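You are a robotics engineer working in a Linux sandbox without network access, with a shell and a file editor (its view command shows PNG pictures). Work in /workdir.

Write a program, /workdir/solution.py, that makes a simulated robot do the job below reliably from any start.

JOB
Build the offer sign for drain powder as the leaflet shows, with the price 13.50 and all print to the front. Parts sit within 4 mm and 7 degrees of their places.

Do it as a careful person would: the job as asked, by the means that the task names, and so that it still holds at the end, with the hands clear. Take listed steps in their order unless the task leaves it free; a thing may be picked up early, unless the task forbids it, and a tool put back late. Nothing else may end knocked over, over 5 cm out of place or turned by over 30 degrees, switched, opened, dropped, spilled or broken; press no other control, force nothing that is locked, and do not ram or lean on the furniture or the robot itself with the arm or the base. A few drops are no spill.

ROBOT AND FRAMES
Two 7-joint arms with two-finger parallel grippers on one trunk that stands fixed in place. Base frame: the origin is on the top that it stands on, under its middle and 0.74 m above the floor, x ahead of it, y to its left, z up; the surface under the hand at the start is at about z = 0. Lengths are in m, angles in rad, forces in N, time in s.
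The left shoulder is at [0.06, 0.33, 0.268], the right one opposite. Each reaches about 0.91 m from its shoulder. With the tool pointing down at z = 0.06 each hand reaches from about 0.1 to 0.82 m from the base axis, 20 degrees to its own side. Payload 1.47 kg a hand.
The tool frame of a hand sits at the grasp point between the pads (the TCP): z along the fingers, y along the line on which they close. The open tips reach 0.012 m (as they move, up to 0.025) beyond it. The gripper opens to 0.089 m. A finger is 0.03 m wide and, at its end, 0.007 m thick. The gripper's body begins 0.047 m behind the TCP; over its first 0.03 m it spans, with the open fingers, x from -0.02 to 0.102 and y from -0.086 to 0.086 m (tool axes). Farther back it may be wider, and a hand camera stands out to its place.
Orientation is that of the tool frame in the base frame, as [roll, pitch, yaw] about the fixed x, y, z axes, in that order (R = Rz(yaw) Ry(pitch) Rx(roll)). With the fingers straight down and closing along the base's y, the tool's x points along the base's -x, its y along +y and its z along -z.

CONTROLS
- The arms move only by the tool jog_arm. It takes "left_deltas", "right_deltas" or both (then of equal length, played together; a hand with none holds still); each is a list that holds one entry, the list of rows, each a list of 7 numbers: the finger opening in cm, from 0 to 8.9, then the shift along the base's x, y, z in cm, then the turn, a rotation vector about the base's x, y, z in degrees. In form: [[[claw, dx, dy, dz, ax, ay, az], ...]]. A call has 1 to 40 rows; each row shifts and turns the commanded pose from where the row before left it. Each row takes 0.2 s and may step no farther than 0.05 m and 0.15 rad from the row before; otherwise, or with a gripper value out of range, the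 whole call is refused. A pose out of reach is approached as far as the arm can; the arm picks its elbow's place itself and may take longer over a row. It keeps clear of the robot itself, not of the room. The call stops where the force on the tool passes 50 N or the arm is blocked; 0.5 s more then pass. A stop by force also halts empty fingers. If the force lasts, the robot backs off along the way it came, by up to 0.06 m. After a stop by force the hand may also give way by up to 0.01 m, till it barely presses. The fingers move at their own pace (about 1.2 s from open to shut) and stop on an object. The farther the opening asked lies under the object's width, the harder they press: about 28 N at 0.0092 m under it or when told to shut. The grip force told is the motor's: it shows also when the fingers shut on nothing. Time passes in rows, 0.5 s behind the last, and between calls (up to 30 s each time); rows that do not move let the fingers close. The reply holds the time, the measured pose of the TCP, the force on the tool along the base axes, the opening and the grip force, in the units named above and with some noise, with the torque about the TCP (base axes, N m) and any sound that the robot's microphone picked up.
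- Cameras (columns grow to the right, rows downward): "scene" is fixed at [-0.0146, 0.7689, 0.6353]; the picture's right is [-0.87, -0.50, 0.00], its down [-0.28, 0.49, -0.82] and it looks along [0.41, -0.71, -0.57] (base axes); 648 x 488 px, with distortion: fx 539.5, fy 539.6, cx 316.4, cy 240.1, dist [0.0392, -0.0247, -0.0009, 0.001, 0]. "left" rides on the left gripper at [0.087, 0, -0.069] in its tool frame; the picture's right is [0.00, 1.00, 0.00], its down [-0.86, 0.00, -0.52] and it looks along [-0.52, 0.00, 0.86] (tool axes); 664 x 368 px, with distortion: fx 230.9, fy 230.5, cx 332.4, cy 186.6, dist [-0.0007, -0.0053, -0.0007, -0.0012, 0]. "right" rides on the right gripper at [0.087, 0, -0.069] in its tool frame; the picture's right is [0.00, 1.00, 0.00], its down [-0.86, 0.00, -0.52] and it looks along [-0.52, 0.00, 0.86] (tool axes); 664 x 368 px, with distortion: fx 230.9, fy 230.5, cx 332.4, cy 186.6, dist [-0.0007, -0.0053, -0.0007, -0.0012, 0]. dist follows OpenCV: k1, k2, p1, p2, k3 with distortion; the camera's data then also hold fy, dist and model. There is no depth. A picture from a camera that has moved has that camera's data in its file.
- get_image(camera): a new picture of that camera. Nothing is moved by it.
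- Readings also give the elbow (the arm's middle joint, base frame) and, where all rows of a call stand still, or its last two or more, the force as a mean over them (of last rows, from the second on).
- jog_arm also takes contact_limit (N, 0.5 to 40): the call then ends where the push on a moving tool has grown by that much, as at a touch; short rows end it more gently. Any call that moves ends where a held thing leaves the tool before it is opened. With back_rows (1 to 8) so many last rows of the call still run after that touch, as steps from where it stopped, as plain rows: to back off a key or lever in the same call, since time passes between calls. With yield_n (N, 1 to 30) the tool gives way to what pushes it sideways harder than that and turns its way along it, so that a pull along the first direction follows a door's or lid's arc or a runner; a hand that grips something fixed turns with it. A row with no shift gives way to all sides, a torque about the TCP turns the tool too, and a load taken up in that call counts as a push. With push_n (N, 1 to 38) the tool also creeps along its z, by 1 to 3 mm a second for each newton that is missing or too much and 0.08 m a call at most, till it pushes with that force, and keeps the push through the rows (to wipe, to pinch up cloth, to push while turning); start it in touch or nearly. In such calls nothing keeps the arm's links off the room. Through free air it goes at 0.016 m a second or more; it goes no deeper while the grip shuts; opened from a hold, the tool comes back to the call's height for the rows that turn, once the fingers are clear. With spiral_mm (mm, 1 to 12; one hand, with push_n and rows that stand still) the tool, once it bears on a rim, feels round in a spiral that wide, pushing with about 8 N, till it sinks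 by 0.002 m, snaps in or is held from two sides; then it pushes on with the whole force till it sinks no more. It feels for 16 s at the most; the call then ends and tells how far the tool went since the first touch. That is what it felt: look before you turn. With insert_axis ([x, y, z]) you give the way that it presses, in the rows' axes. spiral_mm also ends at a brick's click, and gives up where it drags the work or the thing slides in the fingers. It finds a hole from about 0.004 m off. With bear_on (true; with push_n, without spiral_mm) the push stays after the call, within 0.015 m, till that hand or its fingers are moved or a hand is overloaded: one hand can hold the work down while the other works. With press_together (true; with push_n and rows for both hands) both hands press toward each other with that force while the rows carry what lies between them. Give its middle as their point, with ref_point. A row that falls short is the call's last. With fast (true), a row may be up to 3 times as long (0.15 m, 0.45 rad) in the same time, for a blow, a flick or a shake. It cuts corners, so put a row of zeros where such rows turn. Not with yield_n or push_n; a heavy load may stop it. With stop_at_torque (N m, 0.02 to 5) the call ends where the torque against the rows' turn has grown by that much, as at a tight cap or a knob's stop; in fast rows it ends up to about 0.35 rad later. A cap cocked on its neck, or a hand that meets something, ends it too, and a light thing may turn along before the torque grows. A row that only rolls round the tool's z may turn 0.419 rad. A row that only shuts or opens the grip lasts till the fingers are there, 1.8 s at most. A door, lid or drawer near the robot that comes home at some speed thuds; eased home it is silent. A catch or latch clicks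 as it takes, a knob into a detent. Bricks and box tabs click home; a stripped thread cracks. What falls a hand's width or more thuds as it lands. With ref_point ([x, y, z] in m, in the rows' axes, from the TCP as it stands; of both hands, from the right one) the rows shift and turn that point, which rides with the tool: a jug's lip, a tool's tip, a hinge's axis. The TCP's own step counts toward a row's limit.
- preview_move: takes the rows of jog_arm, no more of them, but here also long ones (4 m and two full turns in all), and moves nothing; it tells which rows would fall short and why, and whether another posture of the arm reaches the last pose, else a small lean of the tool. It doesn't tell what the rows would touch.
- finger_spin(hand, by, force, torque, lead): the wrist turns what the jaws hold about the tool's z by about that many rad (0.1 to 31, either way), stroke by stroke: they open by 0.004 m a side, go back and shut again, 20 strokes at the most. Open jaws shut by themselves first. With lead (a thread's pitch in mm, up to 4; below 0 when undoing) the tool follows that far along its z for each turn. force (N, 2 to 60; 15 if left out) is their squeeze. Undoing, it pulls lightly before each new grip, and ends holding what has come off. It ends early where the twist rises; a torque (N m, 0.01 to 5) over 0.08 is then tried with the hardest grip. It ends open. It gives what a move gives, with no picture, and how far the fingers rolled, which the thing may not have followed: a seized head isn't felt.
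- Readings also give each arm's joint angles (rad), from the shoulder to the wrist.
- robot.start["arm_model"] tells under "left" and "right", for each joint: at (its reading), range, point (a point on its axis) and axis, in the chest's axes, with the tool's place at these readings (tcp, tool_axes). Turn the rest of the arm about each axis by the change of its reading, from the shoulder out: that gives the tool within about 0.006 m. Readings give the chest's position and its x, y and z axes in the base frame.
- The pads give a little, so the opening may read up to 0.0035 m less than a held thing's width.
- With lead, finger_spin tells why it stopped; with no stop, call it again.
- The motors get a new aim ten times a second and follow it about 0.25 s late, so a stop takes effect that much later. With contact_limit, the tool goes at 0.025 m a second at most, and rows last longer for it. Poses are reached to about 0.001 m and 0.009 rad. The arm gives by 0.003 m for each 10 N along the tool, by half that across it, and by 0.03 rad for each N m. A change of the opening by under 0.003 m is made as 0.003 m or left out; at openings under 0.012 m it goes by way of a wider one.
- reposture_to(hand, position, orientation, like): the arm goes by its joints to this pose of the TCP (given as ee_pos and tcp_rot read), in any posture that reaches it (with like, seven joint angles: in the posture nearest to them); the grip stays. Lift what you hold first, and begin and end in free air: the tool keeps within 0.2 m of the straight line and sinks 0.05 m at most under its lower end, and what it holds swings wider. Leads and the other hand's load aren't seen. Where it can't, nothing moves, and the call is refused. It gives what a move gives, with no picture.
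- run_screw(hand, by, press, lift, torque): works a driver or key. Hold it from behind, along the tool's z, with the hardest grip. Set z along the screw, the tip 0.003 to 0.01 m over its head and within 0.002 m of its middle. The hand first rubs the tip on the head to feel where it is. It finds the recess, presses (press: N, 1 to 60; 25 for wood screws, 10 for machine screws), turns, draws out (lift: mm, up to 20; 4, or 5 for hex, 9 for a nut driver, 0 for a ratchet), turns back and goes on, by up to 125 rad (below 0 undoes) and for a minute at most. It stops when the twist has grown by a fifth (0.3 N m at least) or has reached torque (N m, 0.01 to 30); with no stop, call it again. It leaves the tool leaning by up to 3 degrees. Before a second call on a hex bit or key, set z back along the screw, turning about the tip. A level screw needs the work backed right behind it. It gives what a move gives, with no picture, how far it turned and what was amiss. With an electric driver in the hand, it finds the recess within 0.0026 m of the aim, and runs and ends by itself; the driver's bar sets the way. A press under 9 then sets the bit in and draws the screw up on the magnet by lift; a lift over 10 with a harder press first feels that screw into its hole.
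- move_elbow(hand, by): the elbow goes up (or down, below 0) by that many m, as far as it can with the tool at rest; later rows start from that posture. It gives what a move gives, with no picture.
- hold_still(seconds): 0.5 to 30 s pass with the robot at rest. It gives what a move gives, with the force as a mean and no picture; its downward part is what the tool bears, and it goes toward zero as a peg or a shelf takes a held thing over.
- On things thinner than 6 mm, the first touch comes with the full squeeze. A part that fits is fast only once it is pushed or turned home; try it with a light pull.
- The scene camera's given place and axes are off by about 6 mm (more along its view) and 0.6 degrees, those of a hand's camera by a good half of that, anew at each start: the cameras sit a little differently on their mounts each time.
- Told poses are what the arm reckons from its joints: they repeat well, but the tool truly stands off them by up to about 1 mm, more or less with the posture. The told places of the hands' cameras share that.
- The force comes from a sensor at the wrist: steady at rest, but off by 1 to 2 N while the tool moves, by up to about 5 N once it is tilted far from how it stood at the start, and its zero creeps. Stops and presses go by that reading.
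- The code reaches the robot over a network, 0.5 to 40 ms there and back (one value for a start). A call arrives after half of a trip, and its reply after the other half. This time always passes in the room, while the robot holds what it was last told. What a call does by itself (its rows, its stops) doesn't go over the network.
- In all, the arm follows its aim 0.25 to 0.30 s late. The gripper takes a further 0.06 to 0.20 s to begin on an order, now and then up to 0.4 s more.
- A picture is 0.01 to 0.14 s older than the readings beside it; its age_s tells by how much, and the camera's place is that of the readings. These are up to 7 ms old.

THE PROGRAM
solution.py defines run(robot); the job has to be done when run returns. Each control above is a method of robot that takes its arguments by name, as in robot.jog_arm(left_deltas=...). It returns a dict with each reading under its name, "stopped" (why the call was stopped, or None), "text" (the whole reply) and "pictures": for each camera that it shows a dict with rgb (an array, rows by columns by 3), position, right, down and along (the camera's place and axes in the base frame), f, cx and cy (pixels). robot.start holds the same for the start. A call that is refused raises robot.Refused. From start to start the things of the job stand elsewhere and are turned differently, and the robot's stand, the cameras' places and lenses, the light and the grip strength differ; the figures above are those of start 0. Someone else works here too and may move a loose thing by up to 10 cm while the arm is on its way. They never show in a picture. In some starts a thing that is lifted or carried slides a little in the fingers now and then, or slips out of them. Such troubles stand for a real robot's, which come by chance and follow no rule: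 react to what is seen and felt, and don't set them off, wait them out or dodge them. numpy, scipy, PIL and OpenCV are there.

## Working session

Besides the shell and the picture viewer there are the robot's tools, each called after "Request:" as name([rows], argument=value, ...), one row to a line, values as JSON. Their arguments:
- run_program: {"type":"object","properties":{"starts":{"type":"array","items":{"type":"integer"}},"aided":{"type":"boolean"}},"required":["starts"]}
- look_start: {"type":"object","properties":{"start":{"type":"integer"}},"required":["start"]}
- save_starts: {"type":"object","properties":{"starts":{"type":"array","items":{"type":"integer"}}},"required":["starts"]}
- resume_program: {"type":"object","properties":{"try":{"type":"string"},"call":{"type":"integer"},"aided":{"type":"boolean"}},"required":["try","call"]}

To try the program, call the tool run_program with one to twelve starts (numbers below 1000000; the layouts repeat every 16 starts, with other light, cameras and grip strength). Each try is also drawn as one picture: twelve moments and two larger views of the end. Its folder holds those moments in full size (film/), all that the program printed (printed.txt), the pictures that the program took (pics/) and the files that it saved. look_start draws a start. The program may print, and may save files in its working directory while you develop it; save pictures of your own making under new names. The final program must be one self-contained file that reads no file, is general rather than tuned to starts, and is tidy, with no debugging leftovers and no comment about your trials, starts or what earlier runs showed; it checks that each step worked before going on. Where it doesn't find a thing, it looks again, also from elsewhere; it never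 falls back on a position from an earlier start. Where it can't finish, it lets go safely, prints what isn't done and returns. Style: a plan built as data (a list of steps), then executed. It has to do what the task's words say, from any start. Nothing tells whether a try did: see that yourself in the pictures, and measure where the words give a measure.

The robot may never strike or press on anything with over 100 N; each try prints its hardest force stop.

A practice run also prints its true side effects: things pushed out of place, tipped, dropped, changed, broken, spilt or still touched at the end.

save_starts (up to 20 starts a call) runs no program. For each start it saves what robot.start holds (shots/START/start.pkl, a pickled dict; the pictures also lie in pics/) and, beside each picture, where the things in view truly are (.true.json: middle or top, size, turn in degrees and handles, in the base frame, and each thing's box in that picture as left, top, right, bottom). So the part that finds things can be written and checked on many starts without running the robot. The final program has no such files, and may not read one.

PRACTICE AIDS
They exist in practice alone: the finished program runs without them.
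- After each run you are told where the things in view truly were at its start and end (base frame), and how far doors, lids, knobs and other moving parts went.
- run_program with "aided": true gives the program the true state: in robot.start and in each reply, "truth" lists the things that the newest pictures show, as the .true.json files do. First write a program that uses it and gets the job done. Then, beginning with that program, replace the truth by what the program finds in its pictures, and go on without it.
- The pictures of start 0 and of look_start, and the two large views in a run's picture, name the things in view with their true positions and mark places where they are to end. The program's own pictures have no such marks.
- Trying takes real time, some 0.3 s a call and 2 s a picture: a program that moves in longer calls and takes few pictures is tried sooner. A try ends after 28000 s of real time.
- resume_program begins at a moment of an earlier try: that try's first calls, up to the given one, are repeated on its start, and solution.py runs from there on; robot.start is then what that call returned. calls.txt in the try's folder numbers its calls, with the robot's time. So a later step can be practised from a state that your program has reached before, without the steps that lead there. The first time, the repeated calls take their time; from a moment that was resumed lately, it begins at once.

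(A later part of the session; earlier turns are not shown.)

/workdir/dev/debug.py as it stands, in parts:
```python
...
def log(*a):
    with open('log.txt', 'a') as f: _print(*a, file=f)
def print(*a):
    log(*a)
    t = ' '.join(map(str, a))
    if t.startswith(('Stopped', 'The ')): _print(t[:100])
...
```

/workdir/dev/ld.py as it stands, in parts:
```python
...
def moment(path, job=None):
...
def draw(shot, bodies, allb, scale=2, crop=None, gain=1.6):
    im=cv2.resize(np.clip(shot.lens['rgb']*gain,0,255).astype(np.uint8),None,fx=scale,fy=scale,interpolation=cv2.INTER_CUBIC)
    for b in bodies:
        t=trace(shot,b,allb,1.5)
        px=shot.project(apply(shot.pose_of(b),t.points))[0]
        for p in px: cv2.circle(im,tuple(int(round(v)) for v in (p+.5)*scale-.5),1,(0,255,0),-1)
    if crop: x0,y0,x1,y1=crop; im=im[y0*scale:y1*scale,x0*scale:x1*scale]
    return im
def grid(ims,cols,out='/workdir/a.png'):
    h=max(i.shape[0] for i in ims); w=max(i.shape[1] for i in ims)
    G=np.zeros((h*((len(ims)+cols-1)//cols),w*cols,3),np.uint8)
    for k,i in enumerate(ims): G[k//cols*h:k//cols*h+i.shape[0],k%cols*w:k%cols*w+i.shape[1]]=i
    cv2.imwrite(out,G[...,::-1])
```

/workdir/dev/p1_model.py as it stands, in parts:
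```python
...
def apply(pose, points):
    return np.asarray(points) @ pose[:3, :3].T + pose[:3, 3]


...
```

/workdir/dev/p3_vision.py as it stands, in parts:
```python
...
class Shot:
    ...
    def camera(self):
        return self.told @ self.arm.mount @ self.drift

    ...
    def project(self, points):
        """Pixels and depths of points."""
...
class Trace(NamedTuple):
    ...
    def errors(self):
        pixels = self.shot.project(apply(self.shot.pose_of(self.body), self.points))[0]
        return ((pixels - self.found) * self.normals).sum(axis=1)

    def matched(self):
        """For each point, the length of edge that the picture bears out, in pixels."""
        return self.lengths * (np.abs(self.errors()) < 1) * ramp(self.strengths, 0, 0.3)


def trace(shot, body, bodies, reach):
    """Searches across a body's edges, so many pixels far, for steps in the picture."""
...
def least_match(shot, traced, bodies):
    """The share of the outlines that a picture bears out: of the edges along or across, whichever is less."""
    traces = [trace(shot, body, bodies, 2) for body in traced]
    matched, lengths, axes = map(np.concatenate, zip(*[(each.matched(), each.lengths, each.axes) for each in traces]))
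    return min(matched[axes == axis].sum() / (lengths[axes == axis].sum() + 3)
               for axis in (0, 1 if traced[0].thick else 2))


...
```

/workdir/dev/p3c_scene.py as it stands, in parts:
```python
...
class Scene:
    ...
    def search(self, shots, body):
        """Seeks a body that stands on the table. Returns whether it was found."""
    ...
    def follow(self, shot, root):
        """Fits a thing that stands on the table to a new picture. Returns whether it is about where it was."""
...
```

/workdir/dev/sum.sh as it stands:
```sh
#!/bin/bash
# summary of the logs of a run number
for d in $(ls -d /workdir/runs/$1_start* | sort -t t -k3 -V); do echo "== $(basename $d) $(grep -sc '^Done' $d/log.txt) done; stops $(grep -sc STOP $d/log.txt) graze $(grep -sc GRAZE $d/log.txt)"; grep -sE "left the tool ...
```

Request:
run_program(starts=[125,126,127,128,129,130,131,132,133,134,135,136], aided=true)

```text
start 125: the program ran to its end; ended at 672 s after 437 calls; force stops 0; side effects: none; picture: runs/053_start125/film.png
truly, at the start (base frame, m): sign post middle [0.209, -0.063, 0.066], turned -88.0 degrees; sign head middle [0.109, -0.514, 0.02], turned -10.0 degrees; figure one tile middle [0.413, 0.077, 0.038], turned -75.0 degrees; figure three tile middle [0.398, 0.129, 0.038], turned -75.0 degrees; figure five tile middle [0.324, 0.137, 0.038], turned -75.0 degrees; figure zero tile middle [0.366, -0.019, 0.038], turned -75.0 degrees; offer card middle [0.446, -0.518, 0.067], turned -95.0 degrees; drain powder card middle [0.385, -0.422, 0.036], turned -95.0 degrees; figure seven tile middle [0.427, 0.025, 0.038], turned -75.0 degrees; figure two tile middle [0.352, 0.033, 0.038], turned -75.0 degrees; figure eight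 tile middle [0.338, 0.085, 0.038], turned -75.0 degrees; leaflet middle [0.59, -0.305, 0.133], turned -91.0 degrees; sign base middle [0.32, -0.2, 0.021], turned -90.0 degrees; figure holder middle [0.379, 0.068, 0.009], turned -75.0 degrees; card holder middle [0.414, -0.485, 0.011], turned -95.0 degrees; floor cleaner card middle [0.373, -0.541, 0.036], turned -95.0 degrees
truly, at the end (base frame, m): sign post middle [0.332, -0.2, 0.074], turned 90.0 degrees; sign head middle [0.332, -0.2, 0.134], turned -90.0 degrees; figure one tile middle [0.323, -0.137, 0.173], turned -90.0 degrees; figure three tile middle [0.323, -0.176, 0.173], turned -90.0 degrees; figure five tile middle [0.323, -0.224, 0.173], turned -90.0 degrees; figure zero tile middle [0.323, -0.263, 0.173], turned -90.0 degrees; offer card middle [0.339, -0.2, 0.2], turned -90.0 degrees; drain powder card middle [0.279, -0.2, 0.04], turned -90.0 degrees

start 126: the program ran to its end; ended at 658 s after 409 calls; force stops 0; side effects: none; picture: runs/053_start126/film.png
truly, at the start (base frame, m): sign post middle [0.165, 0.188, 0.066], turned -90.0 degrees; sign head middle [0.494, -0.15, 0.02], turned 91.0 degrees; figure one tile middle [0.306, 0.389, 0.038], turned -77.0 degrees; figure three tile middle [0.293, 0.441, 0.038], turned -77.0 degrees; figure five tile middle [0.219, 0.452, 0.038], turned -77.0 degrees; figure zero tile middle [0.256, 0.294, 0.038], turned -77.0 degrees; offer card middle [0.416, -0.247, 0.067], turned -79.0 degrees; drain powder card middle [0.33, -0.172, 0.036], turned -79.0 degrees; sign base middle [0.32, 0.05, 0.021], turned -90.0 degrees; figure seven tile middle [0.318, 0.336, 0.038], turned -77.0 degrees; figure eight tile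 middle [0.231, 0.399, 0.038], turned -77.0 degrees; figure two tile middle [0.244, 0.346, 0.038], turned -77.0 degrees; leaflet middle [0.656, 0.108, 0.133], turned -95.0 degrees; figure holder middle [0.272, 0.381, 0.009], turned -77.0 degrees; post holder middle [0.165, 0.188, 0.015], turned -90.0 degrees; card holder middle [0.376, -0.224, 0.011], turned -79.0 degrees
truly, at the end (base frame, m): sign post middle [0.332, 0.05, 0.074], turned 90.0 degrees; sign head middle [0.332, 0.05, 0.134], turned -90.0 degrees; figure one tile middle [0.323, 0.113, 0.173], turned -90.0 degrees; figure three tile middle [0.323, 0.074, 0.173], turned -90.0 degrees; figure five tile middle [0.323, 0.026, 0.173], turned -90.0 degrees; figure zero tile middle [0.322, -0.013, 0.173], turned -90.0 degrees; offer card middle [0.339, 0.05, 0.2], turned -90.0 degrees; drain powder card middle [0.281, 0.05, 0.04], turned -90.0 degrees

start 127: the program ran to its end; ended at 725 s after 433 calls; force stops 0; side effects: none; picture: runs/053_start127/film.png
truly, at the start (base frame, m): sign post middle [0.298, 0.084, 0.066], turned -111.0 degrees; sign head middle [0.177, -0.307, 0.02], turned -66.0 degrees; figure one tile middle [0.469, 0.156, 0.038], turned -84.0 degrees; figure three tile middle [0.463, 0.21, 0.038], turned -84.0 degrees; figure five tile middle [0.391, 0.229, 0.038], turned -84.0 degrees; figure zero tile middle [0.408, 0.068, 0.038], turned -84.0 degrees; offer card middle [0.479, -0.396, 0.067], turned -85.0 degrees; drain powder card middle [0.402, -0.312, 0.036], turned -85.0 degrees; figure eight tile middle [0.397, 0.176, 0.038], turned -84.0 degrees; leaflet middle [0.627, -0.208, 0.133], turned -87.0 degrees; figure two tile middle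 [0.402, 0.122, 0.038], turned -84.0 degrees; figure seven tile middle [0.475, 0.103, 0.038], turned -84.0 degrees; sign base middle [0.32, -0.1, 0.021], turned -90.0 degrees; figure holder middle [0.434, 0.152, 0.009], turned -84.0 degrees; card holder middle [0.442, -0.369, 0.011], turned -85.0 degrees; floor cleaner card middle [0.412, -0.432, 0.036], turned -85.0 degrees
truly, at the end (base frame, m): sign post middle [0.332, -0.1, 0.074], turned 90.0 degrees; sign head middle [0.332, -0.1, 0.134], turned -90.0 degrees; figure one tile middle [0.323, -0.037, 0.173], turned -90.0 degrees; figure three tile middle [0.323, -0.076, 0.173], turned -90.0 degrees; figure five tile middle [0.323, -0.124, 0.173], turned -90.0 degrees; figure zero tile middle [0.323, -0.163, 0.173], turned -90.0 degrees; offer card middle [0.339, -0.1, 0.2], turned -90.0 degrees; drain powder card middle [0.28, -0.1, 0.04], turned -90.0 degrees

start 128: the program ran to its end; ended at 672 s after 410 calls; force stops 0; side effects: none; picture: runs/053_start128/film.png
truly, at the start (base frame, m): sign post middle [0.37, 0.211, 0.066], turned -57.0 degrees; sign head middle [0.133, -0.136, 0.02], turned -63.0 degrees; figure one tile middle [0.403, 0.403, 0.038], turned -68.0 degrees; figure three tile middle [0.382, 0.453, 0.038], turned -68.0 degrees; figure five tile middle [0.307, 0.451, 0.038], turned -68.0 degrees; figure zero tile middle [0.369, 0.301, 0.038], turned -68.0 degrees; offer card middle [0.465, -0.199, 0.067], turned -80.0 degrees; drain powder card middle [0.381, -0.123, 0.036], turned -80.0 degrees; figure seven tile middle [0.424, 0.353, 0.038], turned -68.0 degrees; figure two tile middle [0.349, 0.351, 0.038], turned -68.0 degrees; figure eight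 tile middle [0.328, 0.401, 0.038], turned -68.0 degrees; figure holder middle [0.371, 0.389, 0.009], turned -68.0 degrees; sign base middle [0.32, 0.05, 0.021], turned -90.0 degrees; leaflet middle [0.627, 0.025, 0.133], turned -86.0 degrees; post holder middle [0.37, 0.211, 0.015], turned -57.0 degrees; card holder middle [0.425, -0.176, 0.011], turned -80.0 degrees
truly, at the end (base frame, m): sign post middle [0.332, 0.05, 0.074], turned 90.0 degrees; sign head middle [0.332, 0.05, 0.134], turned -90.0 degrees; figure one tile middle [0.323, 0.113, 0.173], turned -90.0 degrees; figure three tile middle [0.323, 0.074, 0.173], turned -90.0 degrees; figure five tile middle [0.323, 0.026, 0.173], turned -90.0 degrees; figure zero tile middle [0.323, -0.013, 0.173], turned -90.0 degrees; offer card middle [0.339, 0.051, 0.2], turned -90.0 degrees; drain powder card middle [0.28, 0.05, 0.04], turned -90.0 degrees

start 129: the program ran to its end; ended at 685 s after 434 calls; force stops 0; side effects: none; picture: runs/053_start129/film.png
truly, at the start (base frame, m): sign post middle [0.176, 0.213, 0.066], turned -99.0 degrees; sign head middle [0.131, -0.147, 0.02], turned 108.0 degrees; figure one tile middle [0.362, 0.418, 0.038], turned -120.0 degrees; figure three tile middle [0.388, 0.465, 0.038], turned -120.0 degrees; figure five tile middle [0.341, 0.523, 0.038], turned -120.0 degrees; figure zero tile middle [0.261, 0.382, 0.038], turned -120.0 degrees; offer card middle [0.417, -0.239, 0.067], turned -107.0 degrees; drain powder card middle [0.375, -0.133, 0.036], turned -107.0 degrees; figure eight tile middle [0.314, 0.476, 0.038], turned -120.0 degrees; figure seven tile middle [0.335, 0.371, 0.038], turned -120.0 degrees; figure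 two tile middle [0.288, 0.429, 0.038], turned -120.0 degrees; figure holder middle [0.331, 0.435, 0.009], turned -120.0 degrees; sign base middle [0.32, 0.1, 0.021], turned -90.0 degrees; leaflet middle [0.656, 0.105, 0.133], turned -96.0 degrees; card holder middle [0.392, -0.2, 0.011], turned -107.0 degrees; floor cleaner card middle [0.341, -0.248, 0.036], turned -107.0 degrees
truly, at the end (base frame, m): sign post middle [0.332, 0.1, 0.074], turned -90.0 degrees; sign head middle [0.332, 0.1, 0.134], turned -90.0 degrees; figure one tile middle [0.323, 0.163, 0.173], turned -90.0 degrees; figure three tile middle [0.323, 0.124, 0.173], turned -90.0 degrees; figure five tile middle [0.323, 0.076, 0.173], turned -90.0 degrees; figure zero tile middle [0.323, 0.037, 0.173], turned -90.0 degrees; offer card middle [0.34, 0.1, 0.2], turned -90.0 degrees; drain powder card middle [0.28, 0.1, 0.04], turned -90.0 degrees

start 130: the program ran to its end; ended at 627 s after 401 calls; force stops 0; side effects: none; picture: runs/053_start130/film.png
truly, at the start (base frame, m): sign post middle [0.094, -0.077, 0.066], turned -120.0 degrees; sign head middle [0.092, -0.155, 0.02], turned 2.0 degrees; figure one tile middle [0.427, 0.136, 0.038], turned -86.0 degrees; figure three tile middle [0.423, 0.19, 0.038], turned -86.0 degrees; figure five tile middle [0.352, 0.212, 0.038], turned -86.0 degrees; figure zero tile middle [0.363, 0.051, 0.038], turned -86.0 degrees; offer card middle [0.338, -0.411, 0.067], turned -92.0 degrees; drain powder card middle [0.271, -0.319, 0.036], turned -92.0 degrees; figure two tile middle [0.359, 0.105, 0.038], turned -86.0 degrees; figure seven tile middle [0.431, 0.083, 0.038], turned -86.0 degrees; figure eight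 tile middle [0.355, 0.159, 0.038], turned -86.0 degrees; figure holder middle [0.392, 0.134, 0.009], turned -86.0 degrees; card holder middle [0.304, -0.38, 0.011], turned -92.0 degrees; leaflet middle [0.603, -0.107, 0.133], turned -100.0 degrees; floor cleaner card middle [0.268, -0.439, 0.036], turned -92.0 degrees; sign base middle [0.27, -0.1, 0.021], turned -90.0 degrees
truly, at the end (base frame, m): sign post middle [0.282, -0.1, 0.074], turned 90.0 degrees; sign head middle [0.282, -0.1, 0.134], turned -91.0 degrees; figure one tile middle [0.274, -0.037, 0.173], turned -91.0 degrees; figure three tile middle [0.274, -0.076, 0.173], turned -91.0 degrees; figure five tile middle [0.271, -0.123, 0.173], turned -91.0 degrees; figure zero tile middle [0.272, -0.163, 0.173], turned -91.0 degrees; offer card middle [0.289, -0.1, 0.2], turned -91.0 degrees; drain powder card middle [0.23, -0.1, 0.04], turned -90.0 degrees

start 131: the program ran to its end; ended at 617 s after 396 calls; force stops 0; side effects: none; picture: runs/053_start131/film.png
truly, at the start (base frame, m): sign post middle [0.19, 0.001, 0.066], turned -103.0 degrees; sign head middle [0.083, -0.14, 0.02], turned 59.0 degrees; figure one tile middle [0.471, 0.224, 0.038], turned -83.0 degrees; figure three tile middle [0.464, 0.278, 0.038], turned -83.0 degrees; figure five tile middle [0.391, 0.296, 0.038], turned -83.0 degrees; figure zero tile middle [0.412, 0.135, 0.038], turned -83.0 degrees; offer card middle [0.404, -0.41, 0.067], turned -76.0 degrees; drain powder card middle [0.315, -0.34, 0.036], turned -76.0 degrees; figure two tile middle [0.405, 0.188, 0.038], turned -83.0 degrees; figure seven tile middle [0.478, 0.171, 0.038], turned -83.0 degrees; figure eight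 tile middle [0.398, 0.242, 0.038], turned -83.0 degrees; figure holder middle [0.436, 0.22, 0.009], turned -83.0 degrees; sign base middle [0.32, -0.1, 0.021], turned -90.0 degrees; leaflet middle [0.633, -0.156, 0.133], turned -97.0 degrees; card holder middle [0.363, -0.39, 0.011], turned -76.0 degrees; post holder middle [0.19, 0.001, 0.015], turned -103.0 degrees
truly, at the end (base frame, m): sign post middle [0.332, -0.1, 0.074], turned 90.0 degrees; sign head middle [0.332, -0.1, 0.134], turned -90.0 degrees; figure one tile middle [0.323, -0.037, 0.173], turned -90.0 degrees; figure three tile middle [0.323, -0.076, 0.173], turned -90.0 degrees; figure five tile middle [0.323, -0.124, 0.173], turned -90.0 degrees; figure zero tile middle [0.323, -0.163, 0.173], turned -90.0 degrees; offer card middle [0.339, -0.099, 0.2], turned -90.0 degrees; drain powder card middle [0.28, -0.1, 0.04], turned -90.0 degrees

start 132: the program ran to its end; ended at 649 s after 406 calls; force stops 0; side effects: none; picture: runs/053_start132/film.png
truly, at the start (base frame, m): sign post middle [0.198, 0.133, 0.066], turned -128.0 degrees; figure one tile middle [0.438, 0.345, 0.038], turned -94.0 degrees; figure three tile middle [0.441, 0.399, 0.038], turned -94.0 degrees; figure five tile middle [0.374, 0.431, 0.038], turned -94.0 degrees; figure zero tile middle [0.362, 0.269, 0.038], turned -94.0 degrees; offer card middle [0.431, -0.22, 0.067], turned -104.0 degrees; drain powder card middle [0.385, -0.116, 0.036], turned -104.0 degrees; figure eight tile middle [0.37, 0.377, 0.038], turned -94.0 degrees; figure two tile middle [0.366, 0.323, 0.038], turned -94.0 degrees; figure holder middle [0.403, 0.348, 0.009], turned -94.0 degrees; figure seven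 tile middle [0.434, 0.291, 0.038], turned -94.0 degrees; leaflet middle [0.634, 0.123, 0.133], turned -93.0 degrees; sign base middle [0.32, 0.1, 0.021], turned -90.0 degrees; card holder middle [0.404, -0.182, 0.011], turned -104.0 degrees; floor cleaner card middle [0.356, -0.232, 0.036], turned -104.0 degrees; post holder middle [0.198, 0.133, 0.015], turned -128.0 degrees
truly, at the end (base frame, m): sign post middle [0.332, 0.1, 0.074], turned 90.0 degrees; sign head middle [0.332, 0.1, 0.134], turned -90.0 degrees; figure one tile middle [0.323, 0.163, 0.173], turned -90.0 degrees; figure three tile middle [0.323, 0.124, 0.173], turned -90.0 degrees; figure five tile middle [0.323, 0.076, 0.173], turned -90.0 degrees; figure zero tile middle [0.323, 0.037, 0.173], turned -90.0 degrees; offer card middle [0.34, 0.1, 0.2], turned -90.0 degrees; drain powder card middle [0.28, 0.1, 0.04], turned -90.0 degrees

start 133: the program ran to its end; ended at 625 s after 398 calls; force stops 0; side effects: none; picture: runs/053_start133/film.png
truly, at the start (base frame, m): sign post middle [0.205, -0.056, 0.066], turned -94.0 degrees; sign head middle [0.216, -0.392, 0.02], turned -142.0 degrees; figure one tile middle [0.449, 0.063, 0.038], turned -107.0 degrees; figure three tile middle [0.465, 0.115, 0.038], turned -107.0 degrees; figure five tile middle [0.406, 0.161, 0.038], turned -107.0 degrees; figure zero tile middle [0.358, 0.007, 0.038], turned -107.0 degrees; offer card middle [0.434, -0.486, 0.067], turned -103.0 degrees; drain powder card middle [0.387, -0.383, 0.036], turned -103.0 degrees; floor cleaner card middle [0.359, -0.499, 0.036], turned -103.0 degrees; figure two tile middle [0.374, 0.058, 0.038], turned -107.0 degrees; figure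 eight tile middle [0.39, 0.11, 0.038], turned -107.0 degrees; figure seven tile middle [0.433, 0.012, 0.038], turned -107.0 degrees; figure holder middle [0.415, 0.074, 0.009], turned -107.0 degrees; card holder middle [0.407, -0.449, 0.011], turned -103.0 degrees; post holder middle [0.205, -0.056, 0.015], turned -94.0 degrees; sign base middle [0.32, -0.15, 0.021], turned -90.0 degrees
truly, at the end (base frame, m): sign post middle [0.332, -0.15, 0.074], turned 90.0 degrees; sign head middle [0.332, -0.15, 0.134], turned -90.0 degrees; figure one tile middle [0.323, -0.087, 0.173], turned -90.0 degrees; figure three tile middle [0.323, -0.126, 0.173], turned -90.0 degrees; figure five tile middle [0.323, -0.174, 0.173], turned -90.0 degrees; figure zero tile middle [0.323, -0.213, 0.173], turned -90.0 degrees; offer card middle [0.34, -0.15, 0.2], turned -90.0 degrees; drain powder card middle [0.28, -0.15, 0.04], turned -90.0 degrees

start 134: the program ran to its end; ended at 615 s after 393 calls; force stops 0; side effects: none; picture: runs/053_start134/film.png
truly, at the start (base frame, m): sign post middle [0.192, 0.198, 0.066], turned -99.0 degrees; sign head middle [0.121, -0.222, 0.02], turned 176.0 degrees; figure one tile middle [0.368, 0.354, 0.038], turned -85.0 degrees; figure three tile middle [0.363, 0.408, 0.038], turned -85.0 degrees; figure five tile middle [0.291, 0.428, 0.038], turned -85.0 degrees; figure zero tile middle [0.306, 0.267, 0.038], turned -85.0 degrees; offer card middle [0.387, -0.245, 0.067], turned -97.0 degrees; drain powder card middle [0.329, -0.147, 0.036], turned -97.0 degrees; leaflet middle [0.553, 0.093, 0.133], turned -94.0 degrees; sign base middle [0.27, 0.05, 0.021], turned -90.0 degrees; figure eight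 tile middle [0.296, 0.374, 0.038], turned -85.0 degrees; figure two tile middle [0.301, 0.321, 0.038], turned -85.0 degrees; figure seven tile middle [0.373, 0.3, 0.038], turned -85.0 degrees; figure holder middle [0.333, 0.351, 0.009], turned -85.0 degrees; post holder middle [0.192, 0.198, 0.015], turned -99.0 degrees; card holder middle [0.356, -0.21, 0.011], turned -97.0 degrees
truly, at the end (base frame, m): sign post middle [0.282, 0.05, 0.074], turned -90.0 degrees; sign head middle [0.282, 0.05, 0.134], turned -91.0 degrees; figure one tile middle [0.274, 0.113, 0.173], turned -91.0 degrees; figure three tile middle [0.273, 0.074, 0.173], turned -91.0 degrees; figure five tile middle [0.273, 0.026, 0.173], turned -91.0 degrees; figure zero tile middle [0.272, -0.013, 0.173], turned -91.0 degrees; offer card middle [0.289, 0.05, 0.2], turned -91.0 degrees; drain powder card middle [0.23, 0.05, 0.04], turned -90.0 degrees

start 135: the program ran to its end; ended at 626 s after 399 calls; force stops 0; side effects: none; picture: runs/053_start135/film.png
truly, at the start (base frame, m): sign post middle [0.224, 0.104, 0.066], turned -102.0 degrees; sign head middle [0.035, -0.148, 0.02], turned 52.0 degrees; figure one tile middle [0.402, 0.175, 0.038], turned -108.0 degrees; figure three tile middle [0.419, 0.226, 0.038], turned -108.0 degrees; figure five tile middle [0.361, 0.274, 0.038], turned -108.0 degrees; figure zero tile middle [0.311, 0.119, 0.038], turned -108.0 degrees; offer card middle [0.329, -0.341, 0.067], turned -103.0 degrees; drain powder card middle [0.28, -0.237, 0.036], turned -103.0 degrees; figure eight tile middle [0.344, 0.222, 0.038], turned -108.0 degrees; leaflet middle [0.61, -0.041, 0.133], turned -94.0 degrees; figure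 seven tile middle [0.386, 0.124, 0.038], turned -108.0 degrees; figure two tile middle [0.327, 0.171, 0.038], turned -108.0 degrees; figure holder middle [0.369, 0.186, 0.009], turned -108.0 degrees; card holder middle [0.301, -0.304, 0.011], turned -103.0 degrees; sign base middle [0.27, -0.05, 0.021], turned -90.0 degrees; floor cleaner card middle [0.254, -0.355, 0.036], turned -103.0 degrees
truly, at the end (base frame, m): sign post middle [0.282, -0.05, 0.074], turned 90.0 degrees; sign head middle [0.282, -0.05, 0.134], turned -90.0 degrees; figure one tile middle [0.274, 0.013, 0.173], turned -90.0 degrees; figure three tile middle [0.273, -0.026, 0.173], turned -90.0 degrees; figure five tile middle [0.273, -0.074, 0.173], turned -90.0 degrees; figure zero tile middle [0.273, -0.113, 0.173], turned -90.0 degrees; offer card middle [0.29, -0.05, 0.2], turned -90.0 degrees; drain powder card middle [0.23, -0.05, 0.04], turned -90.0 degrees

start 136: the program ran to its end; ended at 806 s after 490 calls; force stops 0; side effects: none; picture: runs/053_start136/film.png
truly, at the start (base frame, m): sign post middle [0.188, 0.201, 0.066], turned -97.0 degrees; sign head middle [0.083, -0.141, 0.02], turned 11.0 degrees; figure one tile middle [0.366, 0.261, 0.038], turned -88.0 degrees; figure three tile middle [0.364, 0.315, 0.038], turned -88.0 degrees; figure five tile middle [0.293, 0.339, 0.038], turned -88.0 degrees; figure zero tile middle [0.299, 0.177, 0.038], turned -88.0 degrees; offer card middle [0.335, -0.263, 0.067], turned -106.0 degrees; drain powder card middle [0.292, -0.157, 0.036], turned -106.0 degrees; leaflet middle [0.51, 0.058, 0.133], turned -91.0 degrees; figure eight tile middle [0.295, 0.285, 0.038], turned -88.0 degrees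; figure two tile middle [0.297, 0.231, 0.038], turned -88.0 degrees; figure seven tile middle [0.368, 0.207, 0.038], turned -88.0 degrees; figure holder middle [0.331, 0.26, 0.009], turned -88.0 degrees; sign base middle [0.22, 0.05, 0.021], turned -90.0 degrees; card holder middle [0.309, -0.225, 0.011], turned -106.0 degrees; post holder middle [0.188, 0.201, 0.015], turned -97.0 degrees
truly, at the end (base frame, m): sign post middle [0.232, 0.05, 0.074], turned -90.0 degrees; sign head middle [0.232, 0.05, 0.134], turned -90.0 degrees; figure one tile middle [0.223, 0.113, 0.173], turned -90.0 degrees; figure three tile middle [0.223, 0.074, 0.173], turned -90.0 degrees; figure five tile middle [0.223, 0.026, 0.173], turned -90.0 degrees; figure zero tile middle [0.223, -0.013, 0.173], turned -90.0 degrees; offer card middle [0.239, 0.05, 0.2], turned -90.0 degrees; drain powder card middle [0.18, 0.05, 0.04], turned -90.0 degrees
```

```bash
cd /workdir; dev/sum.sh 053 170 | grep -v "shut " 
```

```text
== 053_start125 10 done; stops 17 graze 0
   [115] seek SEEK found drain powder card in base
   [133] reposture_to STOP stopped (right hand): the held thing left the tool; the commanded pose is n [-0.2  0.  -0.4] [ 290.7 -132.1  315.1] w 0.0 t 237.9
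While fitting the post: the right arm was stopped: stopped (right hand): the held thing left the tool; the commanded pose is now the measured one.
   [138] shows False post 0.16 post err [ 51.7 -75.4   0.1] yaw 87.9 tilt 0
   [143] shows False post 0.14 post err [ 51.8 -75.2  -0.1] yaw 87.8 tilt 0
   [148] shows False post 0.17 post err [ 51.6 -75.1   0. ] yaw 87.9 tilt 0
   [153] shows False post 0.26 post err [-71.5  62.6  -8.1] yaw -89.1 tilt 0
   [158] shows False post 0.07 post err [-71.4  62.8  -8.2] yaw -89.4 tilt 0
   [163] shows False post 0.09 post err [-71.2  62.6  -8.2] yaw -89.4 tilt 0
   [176] search_fallen REC post at [ 282.1 -125.3   72.6] up [0. 0. 1.] err [ 1.1 -0.3 -1.4] tilt 0/0
   [189] follow_loose REC True 4 shots 0.91
   [189] read_print REC True 0.00 post at [ 282.1 -125.    72.6] up [-0.  0.  1.] err [ 1.1  0.  -1.4] tilt 0/0
   [196] turn_over REC right w12 pitch 0 left 0
   [199] free_slots REC [('base', 0, 1), ('base', 0, 1), ('post', 0, 1)] of 4
   [222] shows_in_slot REC True 4 shots
   [222] follow_loose REC True 4 shots 0.90
   [222] read_print REC True 0.00 post at [ 332.9 -199.9   74. ] up [-0. -0.  1.] err [0.9 0.1 0. ] tilt 0/0
   [222] seek SEEK found post in base
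   [415] seek SEEK found offer card in head
== 053_start126 10 done; stops 16 graze 0
   [121] seek SEEK found drain powder card in base
   [389] seek SEEK found offer card in head
== 053_start127 10 done; stops 17 graze 0
   [117] seek SEEK found drain powder card in base
   [178] way_out DRAW [56.4 20.5]
   [181] DOWN REC [ 234.6 -284.6   20. ] [ 235. -285.   20.] t0 > [ 235. -285.   20.] t0
   [409] seek SEEK found offer card in head
== 053_start128 10 done; stops 16 graze 0
   [123] seek SEEK found drain powder card in base
   [390] seek SEEK found offer card in head
== 053_start129 10 done; stops 16 graze 0
   [109] seek SEEK found drain powder card in base
   [169] follow False head by [0. 0. 0.] 0.00 head err [-16.   58.2  -0.5] yaw -0.3 tilt 0 |
While fitting the head: the head was not where it had been.
   [413] seek SEEK found offer card in head
== 053_start130 10 done; stops 17 graze 0
   [117] seek SEEK found drain powder card in base
   [381] seek SEEK found offer card in head
== 053_start131 10 done; stops 18 graze 0
   [115] seek SEEK found drain powder card in base
While fitting the post: the post slid in the fingers as it was lifted.
   [375] seek SEEK found offer card in head
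== 053_start132 10 done; stops 16 graze 0
   [123] seek SEEK found drain powder card in base
   [386] seek SEEK found offer card in head
== 053_start133 10 done; stops 17 graze 0
   [115] seek SEEK found drain powder card in base
   [378] seek SEEK found offer card in head
== 053_start134 10 done; stops 17 graze 0
   [105] seek SEEK found drain powder card in base
   [161] INEXACT left [ 122.6 -222.   254.1] [ 119.6 -221.4  254.1] [-0.1  0.1  0.1] t: 283.6
   [373] seek SEEK found offer card in head
== 053_start135 10 done; stops 16 graze 0
   [117] seek SEEK found drain powder card in base
   [379] seek SEEK found offer card in head
== 053_start136 10 done; stops 23 graze 0
   [113] seek SEEK found drain powder card in base
While fitting the figure 1: the figure 1 slid in the fingers as it was lifted.
While fitting the figure 5: the figure 5 slid in the fingers as it was lifted.
   [398] follow False card holder by [0. 0. 0.] 0.38 card holder err [ 0.9  0.6 -0.1] yaw 0.5 tilt 0 |
While fitting the offer card: the card holder was not where it had been.
   [413] follow False card holder by [0. 0. 0.] 0.31 card holder err [ 0.8  0.2 -0.5] yaw 0.5 tilt 0 |
While fitting the offer card: the card holder was not where it had been.
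   [466] seek SEEK found offer card in head
```

```bash
cd /workdir; sed -n '/Done: fit the figure 0/,$p' runs/053_start136/log.txt | cut -c1-200; cat > dev/h8.py <<'EOF'
exec(open('/workdir/dev/ld.py').read())
ims=[]
for f in sys.argv[2:]:
    job,s=moment(f); sc=job.scene; b=job.kit[sys.argv[1]]
    ok=sc.follow(s,b)
    t=trace(s,b,sc.bodies,2)
    print(ok,[ (round(t.matched()[t.axes==a].sum()),round(t.lengths[t.axes==a].sum())) for a in range(3)])
    ims.append(draw(s,[b],sc.bodies,1.5 if 0 else 2))
grid(ims,1)
EOF
ls runs/053_start136/s39* runs/053_start136/s4[0-3]*
```

```text
Done: fit the figure 0.
   [388] choose_hold offer card right shift 0 pitch 0 x 1
   [395] follow True card holder by [ 0.  -0.8  0.4] 0.96 card holder err [ 0.9  0.6 -0.1] yaw 0.5 tilt 0 |
   [398] follow False card holder by [0. 0. 0.] 0.38 card holder err [ 0.9  0.6 -0.1] yaw 0.5 tilt 0 |
   [405] search True card holder 0.93 card holder err [ 0.7  0.3 -0. ] yaw 0.4 tilt 0
While fitting the offer card: the card holder was not where it had been.
   [405] choose_hold offer card right shift 0 pitch 0 x 1
   [410] follow True card holder by [ 0.1 -0.1 -0.5] 0.83 card holder err [ 0.8  0.2 -0.5] yaw 0.5 tilt 0 |
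   [413] follow False card holder by [0. 0. 0.] 0.31 card holder err [ 0.8  0.2 -0.5] yaw 0.5 tilt 0 |
   [420] search True card holder 0.92 card holder err [ 0.8  0.4 -0. ] yaw 0.5 tilt 0
While fitting the offer card: the card holder was not where it had been.
   [420] choose_hold offer card right shift 0 pitch 0 x 1
   [425] follow True card holder by [ 0.  -0.2 -0.2] 0.71 card holder err [ 0.8  0.2 -0.2] yaw 0.5 tilt 0 |
   [428] follow True card holder by [-0.   0.5  0.1] 0.46 card holder err [ 0.8  0.7 -0.1] yaw 0.5 tilt 0 |
   [431] shut 0.0028 z 0.0949
   [431] close_on True w 0.0028
   [432] held offer card err [ 0.2  0.5 -0.6] yaw 0.5 tilt 0 w 0.0028
   [434] held offer card err [0.4 0.2 0.2] yaw -0.4 tilt 0 w 0.0028
   [434] has_slid False offer card
   [440] held offer card err [ 0.5  1.2 -0.3] yaw 0.2 tilt 0 w 0.0028
   [440] follow True base by [ 0.1 -0.5  0.1] 0.95 base err [ 1.  -0.4  0.4] yaw 0.0 tilt 0 | post err [ 1.  -0.3  0.4] yaw 0.1 tilt 0 | head err [ 1.  -0.1  0.4] yaw 0.3 tilt 0 |
   [443] held offer card err [-0.1  0.3 -0.4] yaw 0.2 tilt 0 w 0.0028
   [443] follow True base by [-0.  -0.1 -0.2] 0.91 base err [ 1.  -0.6  0.1] yaw 0.0 tilt 0 | post err [ 1.  -0.4  0.1] yaw -0.1 tilt 0 | head err [ 1.1 -0.1  0.1] yaw -0.2 tilt 0 |
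   [446] jog_arm STOP stopped in row 23 (right hand): the force on the tool changed by as much as [ 0.9 -0.5  0.1] [243.3  50.4 228.6] w 0.0028 t 755.3
   [447] jog_arm STOP stopped in row 7 (right hand): the force on the tool changed by as much as  [ 0.6 -0.5  0.8] [243.9  50.4 228.5] w 0.0028 t 757.3
   [447] insert True [-1.2  1.3 -0.6] t 757.3
   [450] follow True base by [-0.1  0.   0.2] 0.89 base err [ 0.9 -0.5  0.3] yaw 0.1 tilt 0 | post err [ 0.9 -0.2  0.3] yaw -0.0 tilt 0 | head err [0.9 0.2 0.4] yaw -0.1 tilt 0 |
   [450] shows True offer card 0.15 offer card err [2.7 0.6 0.9] yaw -0.1 tilt 3
   [466] follow True base by [-0.5  1.1 -0.3] 0.95 base err [0.4 0.5 0. ] yaw -0.1 tilt 0 | post err [ 0.3  0.7 -0. ] yaw -0.2 tilt 0 | head err [ 0.3  0.8 -0.1] yaw -0.3 tilt 0 |
   [466] seek SEEK found offer card in head
Done: fit the offer card.
   [471] follow True base by [-0.3  0.1 -0.2] 0.96 base err [ 0.1  0.6 -0.2] yaw -0.1 tilt 0 | post err [ 0.2  0.7 -0.2] yaw -0.1 tilt 0 | head err [ 0.1  0.9 -0.3] yaw -0.1 tilt 0 |
   [471] shows True figure 5 1.00 figure 5 err [-0.8  1.  -0.3] yaw -0.1 tilt 0
   [471] shows_front True figure 5 [47.1 31.  32.1 62.6 82.5 28.  63.2]
   [471] shows True post 0.70 post err [ 0.2  0.7 -0.2] yaw -0.1 tilt 0
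   [471] shows True head 0.97 head err [ 0.1  0.9 -0.3] yaw -0.1 tilt 0
   [471] shows True figure 3 0.88 figure 3 err [-0.7  1.  -0.5] yaw -0.1 tilt 0
   [471] shows_front True figure 3 [45.6 49.7 61.2 85.4 58.1 50.8 66.2]
   [471] shows True figure 0 0.97 figure 0 err [-0.8  1.3 -0.2] yaw -0.1 tilt 0
   [471] shows_front True figure 0 [84.8 17.4 39.  47.6 47.1 33.8 66.3]
   [471] shows True figure 1 0.77 figure 1 err [-0.6  0.7 -0.6] yaw -0.1 tilt 0
   [471] shows_front True figure 1 [ 7.4 66.9 34.9 33.9 23.3 31.8 15.4]
Done: check the sign.
runs/053_start136/s395.pkl
runs/053_start136/s398.pkl
runs/053_start136/s402.pkl
runs/053_start136/s405.pkl
runs/053_start136/s410.pkl
runs/053_start136/s413.pkl
runs/053_start136/s417.pkl
runs/053_start136/s420.pkl
runs/053_start136/s425.pkl
runs/053_start136/s428.pkl
runs/053_start136/s432.pkl
runs/053_start136/s434.pkl
```

```bash
cd /workdir; python3 dev/h8.py "card holder" runs/053_start136/s395.pkl runs/053_start136/s398.pkl
```

```text
True [(336, 346), (114, 116), (0, 0)]
False [(298, 331), (68, 174), (0, 0)]
```

View /workdir/a.png

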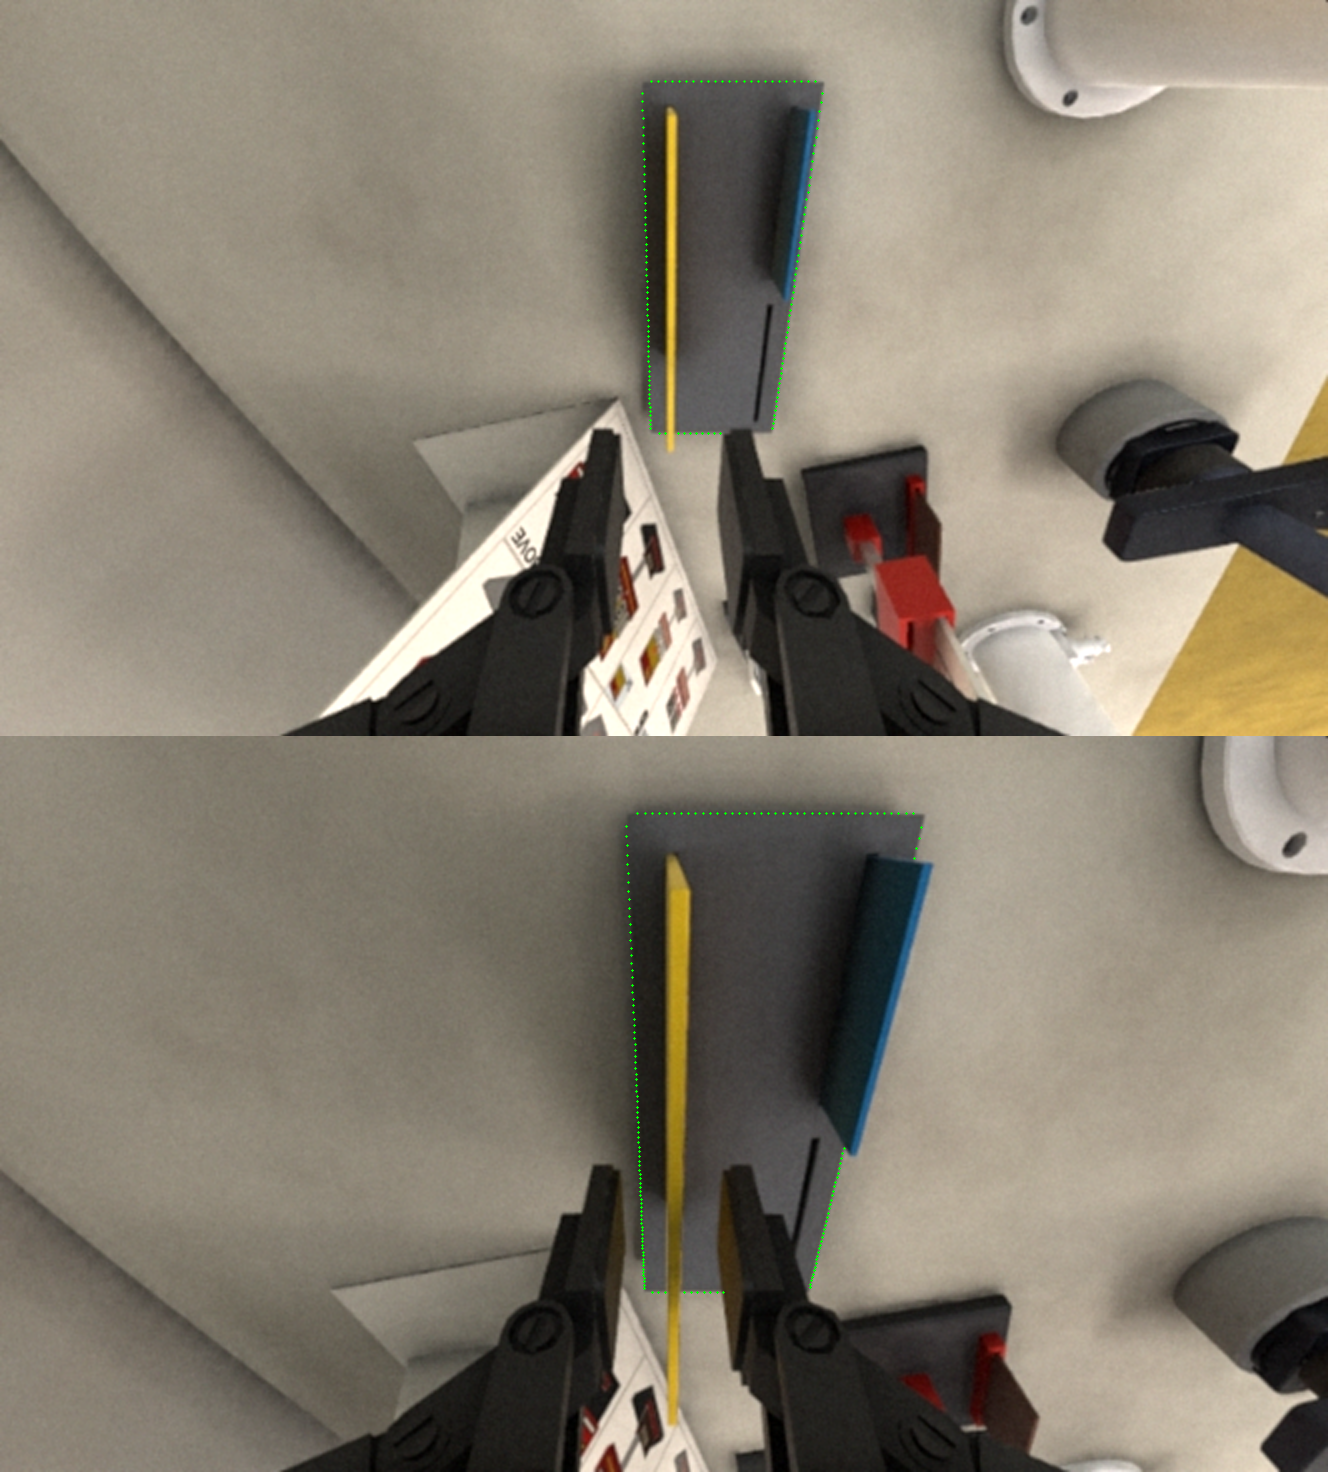

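```bash
cd /workdir; cat runs/05[13]_start*/log.txt runs/04[47]_start*/log.txt | grep -E "\] follow (True|False)" | python3 -c "
import sys,re,collections,numpy as np
d=collections.defaultdict(list)
for l in sys.stdin:
    m=re.search(r'follow (\w+) (.*?) by \[.*?\] ([\d.]+)',l)
    d[m[2]].append(float(m[3]))
for k,v in d.items():
    v=np.sort(v); print(k,len(v),v[:22],np.percentile(v,[5,25,50]))
"
cat > dev/h9.py <<'EOF'
exec(open('/workdir/dev/ld.py').read())
import re
name=sys.argv[1]
for d in sorted(glob.glob('/workdir/runs/05[13]_start*')):
    out=[]
    for l in open(d+'/log.txt'):
        m=re.match(r'\s+\[(\d+)\] follow (\w+) %s by'%name,l)
        if not m: continue
        job,s=moment(f'{d}/s{int(m[1]):03d}.pkl'); sc=job.scene; b=job.kit[name]
        sc.follow(s,b); t=trace(s,b,sc.bodies,2); e=t.errors()
        c=s.project(apply(b.pose,[b.middle]))[0][0]
        outw=np.sign(((t.found-c)*t.normals).sum(1))   # >0: model lies outside the real edge
        dist=np.linalg.norm(apply(b.pose,t.points)-s.camera[:3,3],axis=1)
        r=[]
        for ax,k in((1,0),(0,1)):
            for sg in(-1,1):
                q=(t.axes==ax)&(np.sign(t.points[:,k])==sg)&(t.strengths>.2)
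                r.append(f'{np.median((e*outw)[q]):4.1f}' if q.sum()>3 else '   -')
        out.append(' '.join(r)+f' ({least_match(s,[b],sc.bodies):.2f})')
    print(d[-3:],' | '.join(out[-4:]),flush=True)
EOF
python3 dev/h9.py "card holder"
```

```text
figure holder 473 [0.49 0.54 0.54 0.54 0.55 0.56 0.56 0.57 0.58 0.59 0.6  0.6  0.61 0.61
 0.61 0.62 0.62 0.62 0.62 0.62 0.63 0.63] [0.63 0.79 0.9 ]
card holder 194 [0.31 0.38 0.46 0.71 0.77 0.79 0.8  0.81 0.82 0.82 0.82 0.83 0.84 0.85
 0.86 0.86 0.86 0.87 0.87 0.87 0.87 0.88] [0.82 0.91 0.94]
base 1120 [0.58 0.6  0.62 0.62 0.66 0.67 0.67 0.68 0.68 0.68 0.68 0.7  0.7  0.7
 0.71 0.71 0.72 0.72 0.73 0.73 0.73 0.74] [0.81 0.91 0.94]
post holder 101 [0.54 0.56 0.6  0.66 0.68 0.72 0.75 0.8  0.8  0.8  0.81 0.81 0.81 0.82
 0.82 0.82 0.83 0.83 0.83 0.84 0.84 0.85] [0.72 0.9  0.95]
head 108 [0.   0.06 0.14 0.76 0.86 0.89 0.92 0.93 0.94 0.94 0.94 0.94 0.94 0.94
 0.94 0.94 0.94 0.94 0.94 0.94 0.94 0.94] [0.9005 0.95   0.95  ]
figure 3 2 [0.77 0.78] [0.7705 0.7725 0.775 ]
113 -0.1 -0.1 -0.0  0.1 (0.91) | -0.0 -0.1  0.0  0.0 (0.98) |    -  0.0  0.0  0.0 (0.95) |    - -0.0  0.0 -0.0 (0.89)
114  0.0    -  0.0  0.1 (0.96) | -0.0    -  0.0  0.0 (0.96) |    - -0.0  0.0  0.0 (0.94) |    -  0.1  0.0  0.0 (0.91)
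115 -0.2    -  0.0  0.1 (0.96) |  0.0    - -0.0  0.0 (0.96) |    -  0.0  0.0  0.1 (0.94) |    -  0.0  0.1  0.1 (0.86)
116  0.0  0.2  0.0 -0.2 (0.94) | -0.0 -0.2  0.0  0.1 (0.98) |    -  0.0  0.0  0.0 (0.94) |    - -0.0  0.0  0.0 (0.86)
117 -0.0  0.1  0.0 -0.1 (0.92) | -0.0  0.1 -0.0 -0.0 (0.98)
118    - -0.0  0.1  0.1 (0.95) |    - -0.0  0.0  0.0 (0.93) |    -  0.0  0.0  0.1 (0.89) |    -  0.0  0.0  0.0 (0.79)
119 -0.2  0.0  0.0  0.1 (0.90) | -0.1 -0.1 -0.0  0.1 (0.95) | -0.0 -0.0  0.0  0.0 (0.94) | -0.0 -0.0  0.1  0.1 (0.92)
120  0.0  0.3 -0.0 -0.1 (0.90) | -0.0  0.0  0.0  0.1 (0.95) |    -  0.1  0.1  0.1 (0.95) |    - -0.0  0.0  0.0 (0.93)
121    - -0.0  0.0  0.0 (0.95) |    - -0.0  0.0 -0.0 (0.93) |    - -0.0  0.0  0.1 (0.90) |    -  0.0  0.0  0.0 (0.77)
122 -0.0 -0.2  0.0  0.3 (0.91) | -0.0  0.0 -0.0  0.0 (0.98) |    - -0.0  0.0  0.1 (0.94) |    - -0.0  0.1  0.0 (0.91)
123 -0.0    -  0.0  0.1 (0.94) |  0.1    -  0.0  0.0 (0.96) |    -  0.0 -0.0  0.1 (0.91) |    -  0.0  0.0  0.0 (0.93)
124  0.2  0.3 -0.0 -0.1 (0.98) | -0.0 -0.2  0.0  0.0 (0.98) |    - -0.1  0.0  0.0 (0.95) |    -  0.0  0.0  0.0 (0.92)
125 -0.0    - -0.0  0.0 (0.90) | -0.1    -  0.0  0.0 (0.91) |    -  0.0  0.1  0.0 (0.91) |    - -0.0  0.1  0.1 (0.90)
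126 -0.0  0.0  0.0  0.0 (0.98) | -0.0 -0.1  0.0  0.0 (0.98) |    - -0.0  0.0  0.0 (0.95) |    - -0.1  0.0  0.0 (0.93)
127 -0.0 -0.1  0.0  0.1 (0.98) | -0.0 -0.0  0.0 -0.0 (0.98) |    - -0.0  0.0 -0.1 (0.90) |    -  0.0  0.0  0.0 (0.88)
128 -0.0  0.1 -0.0 -0.1 (0.98) | -0.0  0.0 -0.0 -0.0 (0.98) |    - -0.0  0.0 -0.1 (0.91) |    -  0.0 -0.0 -0.0 (0.92)
129  0.0  0.0  0.0 -0.1 (0.89) | -0.0  0.0 -0.0 -0.0 (0.98) |    -  0.1  0.0  0.0 (0.95) |    - -0.0  0.0  0.0 (0.93)
130 -0.0    - -0.0 -0.0 (0.96) | -0.0    -  0.0  0.0 (0.96) |    -  0.0  0.0  0.0 (0.94) |    - -0.0  0.0 -0.0 (0.93)
131 -0.0 -0.1  0.0  0.0 (0.97) | -0.0 -0.0  0.0 -0.0 (0.98) |    - -0.0  0.0  0.0 (0.95) |    -  0.0  0.0  0.0 (0.87)
132 -0.0    - -0.0  0.0 (0.96) |  0.0    -  0.0  0.1 (0.96) |    -  0.0  0.0  0.1 (0.94) |    -  0.0  0.0  0.0 (0.90)
133 -0.0  0.0 -0.0 -0.1 (0.96) | -0.0 -0.2  0.0  0.1 (0.98) |    - -0.0  0.1  0.0 (0.94) |    - -0.0  0.0  0.0 (0.94)
134 -0.0  0.1 -0.0 -0.1 (0.82) | -0.0 -0.0  0.0  0.1 (0.96) |    - -0.0  0.0  0.0 (0.94) |    -  0.0  0.0 -0.0 (0.92)
135  0.0  0.1  0.0  0.1 (0.98) | -0.0 -0.0  0.0  0.0 (0.98) |  0.1  0.0  0.0  0.1 (0.94) | -0.0 -0.1  0.0 -0.0 (0.91)
136  0.1  0.2  0.0  0.1 (0.83) | -0.1 -0.4 -0.1  0.1 (0.31) |  0.1  0.0 -0.0  0.0 (0.71) |  0.0 -0.2  0.0 -0.0 (0.46)
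```

```bash
cd /workdir; cat > dev/h10.py <<'EOF'
exec(open('/workdir/dev/ld.py').read())
import re
np.set_printoptions(precision=2)
for d in sorted(glob.glob('/workdir/runs/05[13]_start*')+glob.glob('/workdir/runs/04[47]_start*')):
    for l in open(d+'/log.txt'):
        m=re.match(r'\s+\[(\d+)\] follow (\w+) (.*?) by \[.*?\] ([\d.]+)',l)
        if not m or float(m[4])>.6: continue
        job,s=moment(f'{d}/s{int(m[1]):03d}.pkl'); sc=job.scene; b=job.kit[m[3]]
        sc.follow(s,b); t=trace(s,b,sc.bodies,2); e=t.errors(); r=''
        for ax in (0,1):
            q=t.axes==ax; L=t.lengths[q]; T=L.sum()+3
            r+=f" | L{L.sum():.0f} m{t.matched()[q].sum()/T:.2f} near{L@((abs(e[q])<1)&(t.strengths[q]>0))/T:.2f} weak{L@(t.strengths[q]==0)/T:.2f}"
        print(d[-3:],m[1],m[2],m[3],r,flush=True)
EOF
python3 dev/h10.py
```

```text
Traceback (most recent call last):
  File "/workdir/dev/h10.py", line 8, in <module>
    job,s=moment(f'{d}/s{int(m[1]):03d}.pkl'); sc=job.scene; b=job.kit[m[3]]
          ~~~~~~^^^^^^^^^^^^^^^^^^^^^^^^^^^^^
  File "<string>", line 18, in moment
FileNotFoundError: [Errno 2] No such file or directory: '/workdir/runs/044_start71/s243.pkl'
```

```bash
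cd /workdir; sed -i 's/if not m or float(m\[4\])>.6: continue/if not m or float(m[4])>.6 or not os.path.exists(f"{d}\/s{int(m[1]):03d}.pkl"): continue/' dev/h10.py; python3 dev/h10.py; df -h /workdir | tail -1
```

```text
t95 214 True figure holder  | L235 m0.56 near0.62 weak0.19 | L141 m0.98 near0.98 weak0.00
t95 217 True figure holder  | L344 m0.59 near0.68 weak0.14 | L36 m0.92 near0.92 weak0.00
t99 343 True figure holder  | L250 m0.54 near0.58 weak0.05 | L174 m0.98 near0.98 weak0.00
115 244 True figure holder  | L251 m0.54 near0.58 weak0.02 | L178 m0.98 near0.98 weak0.00
123 219 True figure holder  | L235 m0.57 near0.58 weak0.10 | L138 m0.90 near0.90 weak0.00
124 184 False head  | L548 m0.06 near0.30 weak0.57 | L131 m0.09 near0.29 weak0.56
124 248 True figure holder  | L341 m0.58 near0.70 weak0.07 | L36 m0.92 near0.92 weak0.00
124 276 True figure holder  | L174 m0.56 near0.65 weak0.03 | L108 m0.97 near0.97 weak0.00
125 402 True base  | L234 m0.54 near0.54 weak0.30 | L50 m0.94 near0.94 weak0.00
128 214 True figure holder  | L360 m0.60 near0.70 weak0.09 | L36 m0.92 near0.92 weak0.00
129 169 False head  | L512 m0.02 near0.09 weak0.85 | L121 m0.00 near0.00 weak0.98
130 133 True post holder  | L98 m0.54 near0.70 weak0.21 | L83 m0.97 near0.97 weak0.00
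130 136 True post holder  | L111 m0.56 near0.77 weak0.08 | L98 m0.94 near0.94 weak0.00
133 291 True base  | L337 m0.94 near0.95 weak0.00 | L70 m0.91 near0.91 weak0.00
134 194 True figure holder  | L234 m0.60 near0.63 weak0.29 | L138 m0.94 near0.98 weak0.00
136 398 False card holder  | L331 m0.89 near0.92 weak0.02 | L174 m0.38 near0.45 weak0.12
136 413 False card holder  | L331 m0.91 near0.95 weak0.02 | L174 m0.31 near0.35 weak0.33
136 428 True card holder  | L331 m0.93 near0.96 weak0.01 | L170 m0.46 near0.63 weak0.33
/dev/vda        252G  8.6G   73G  11% /
```

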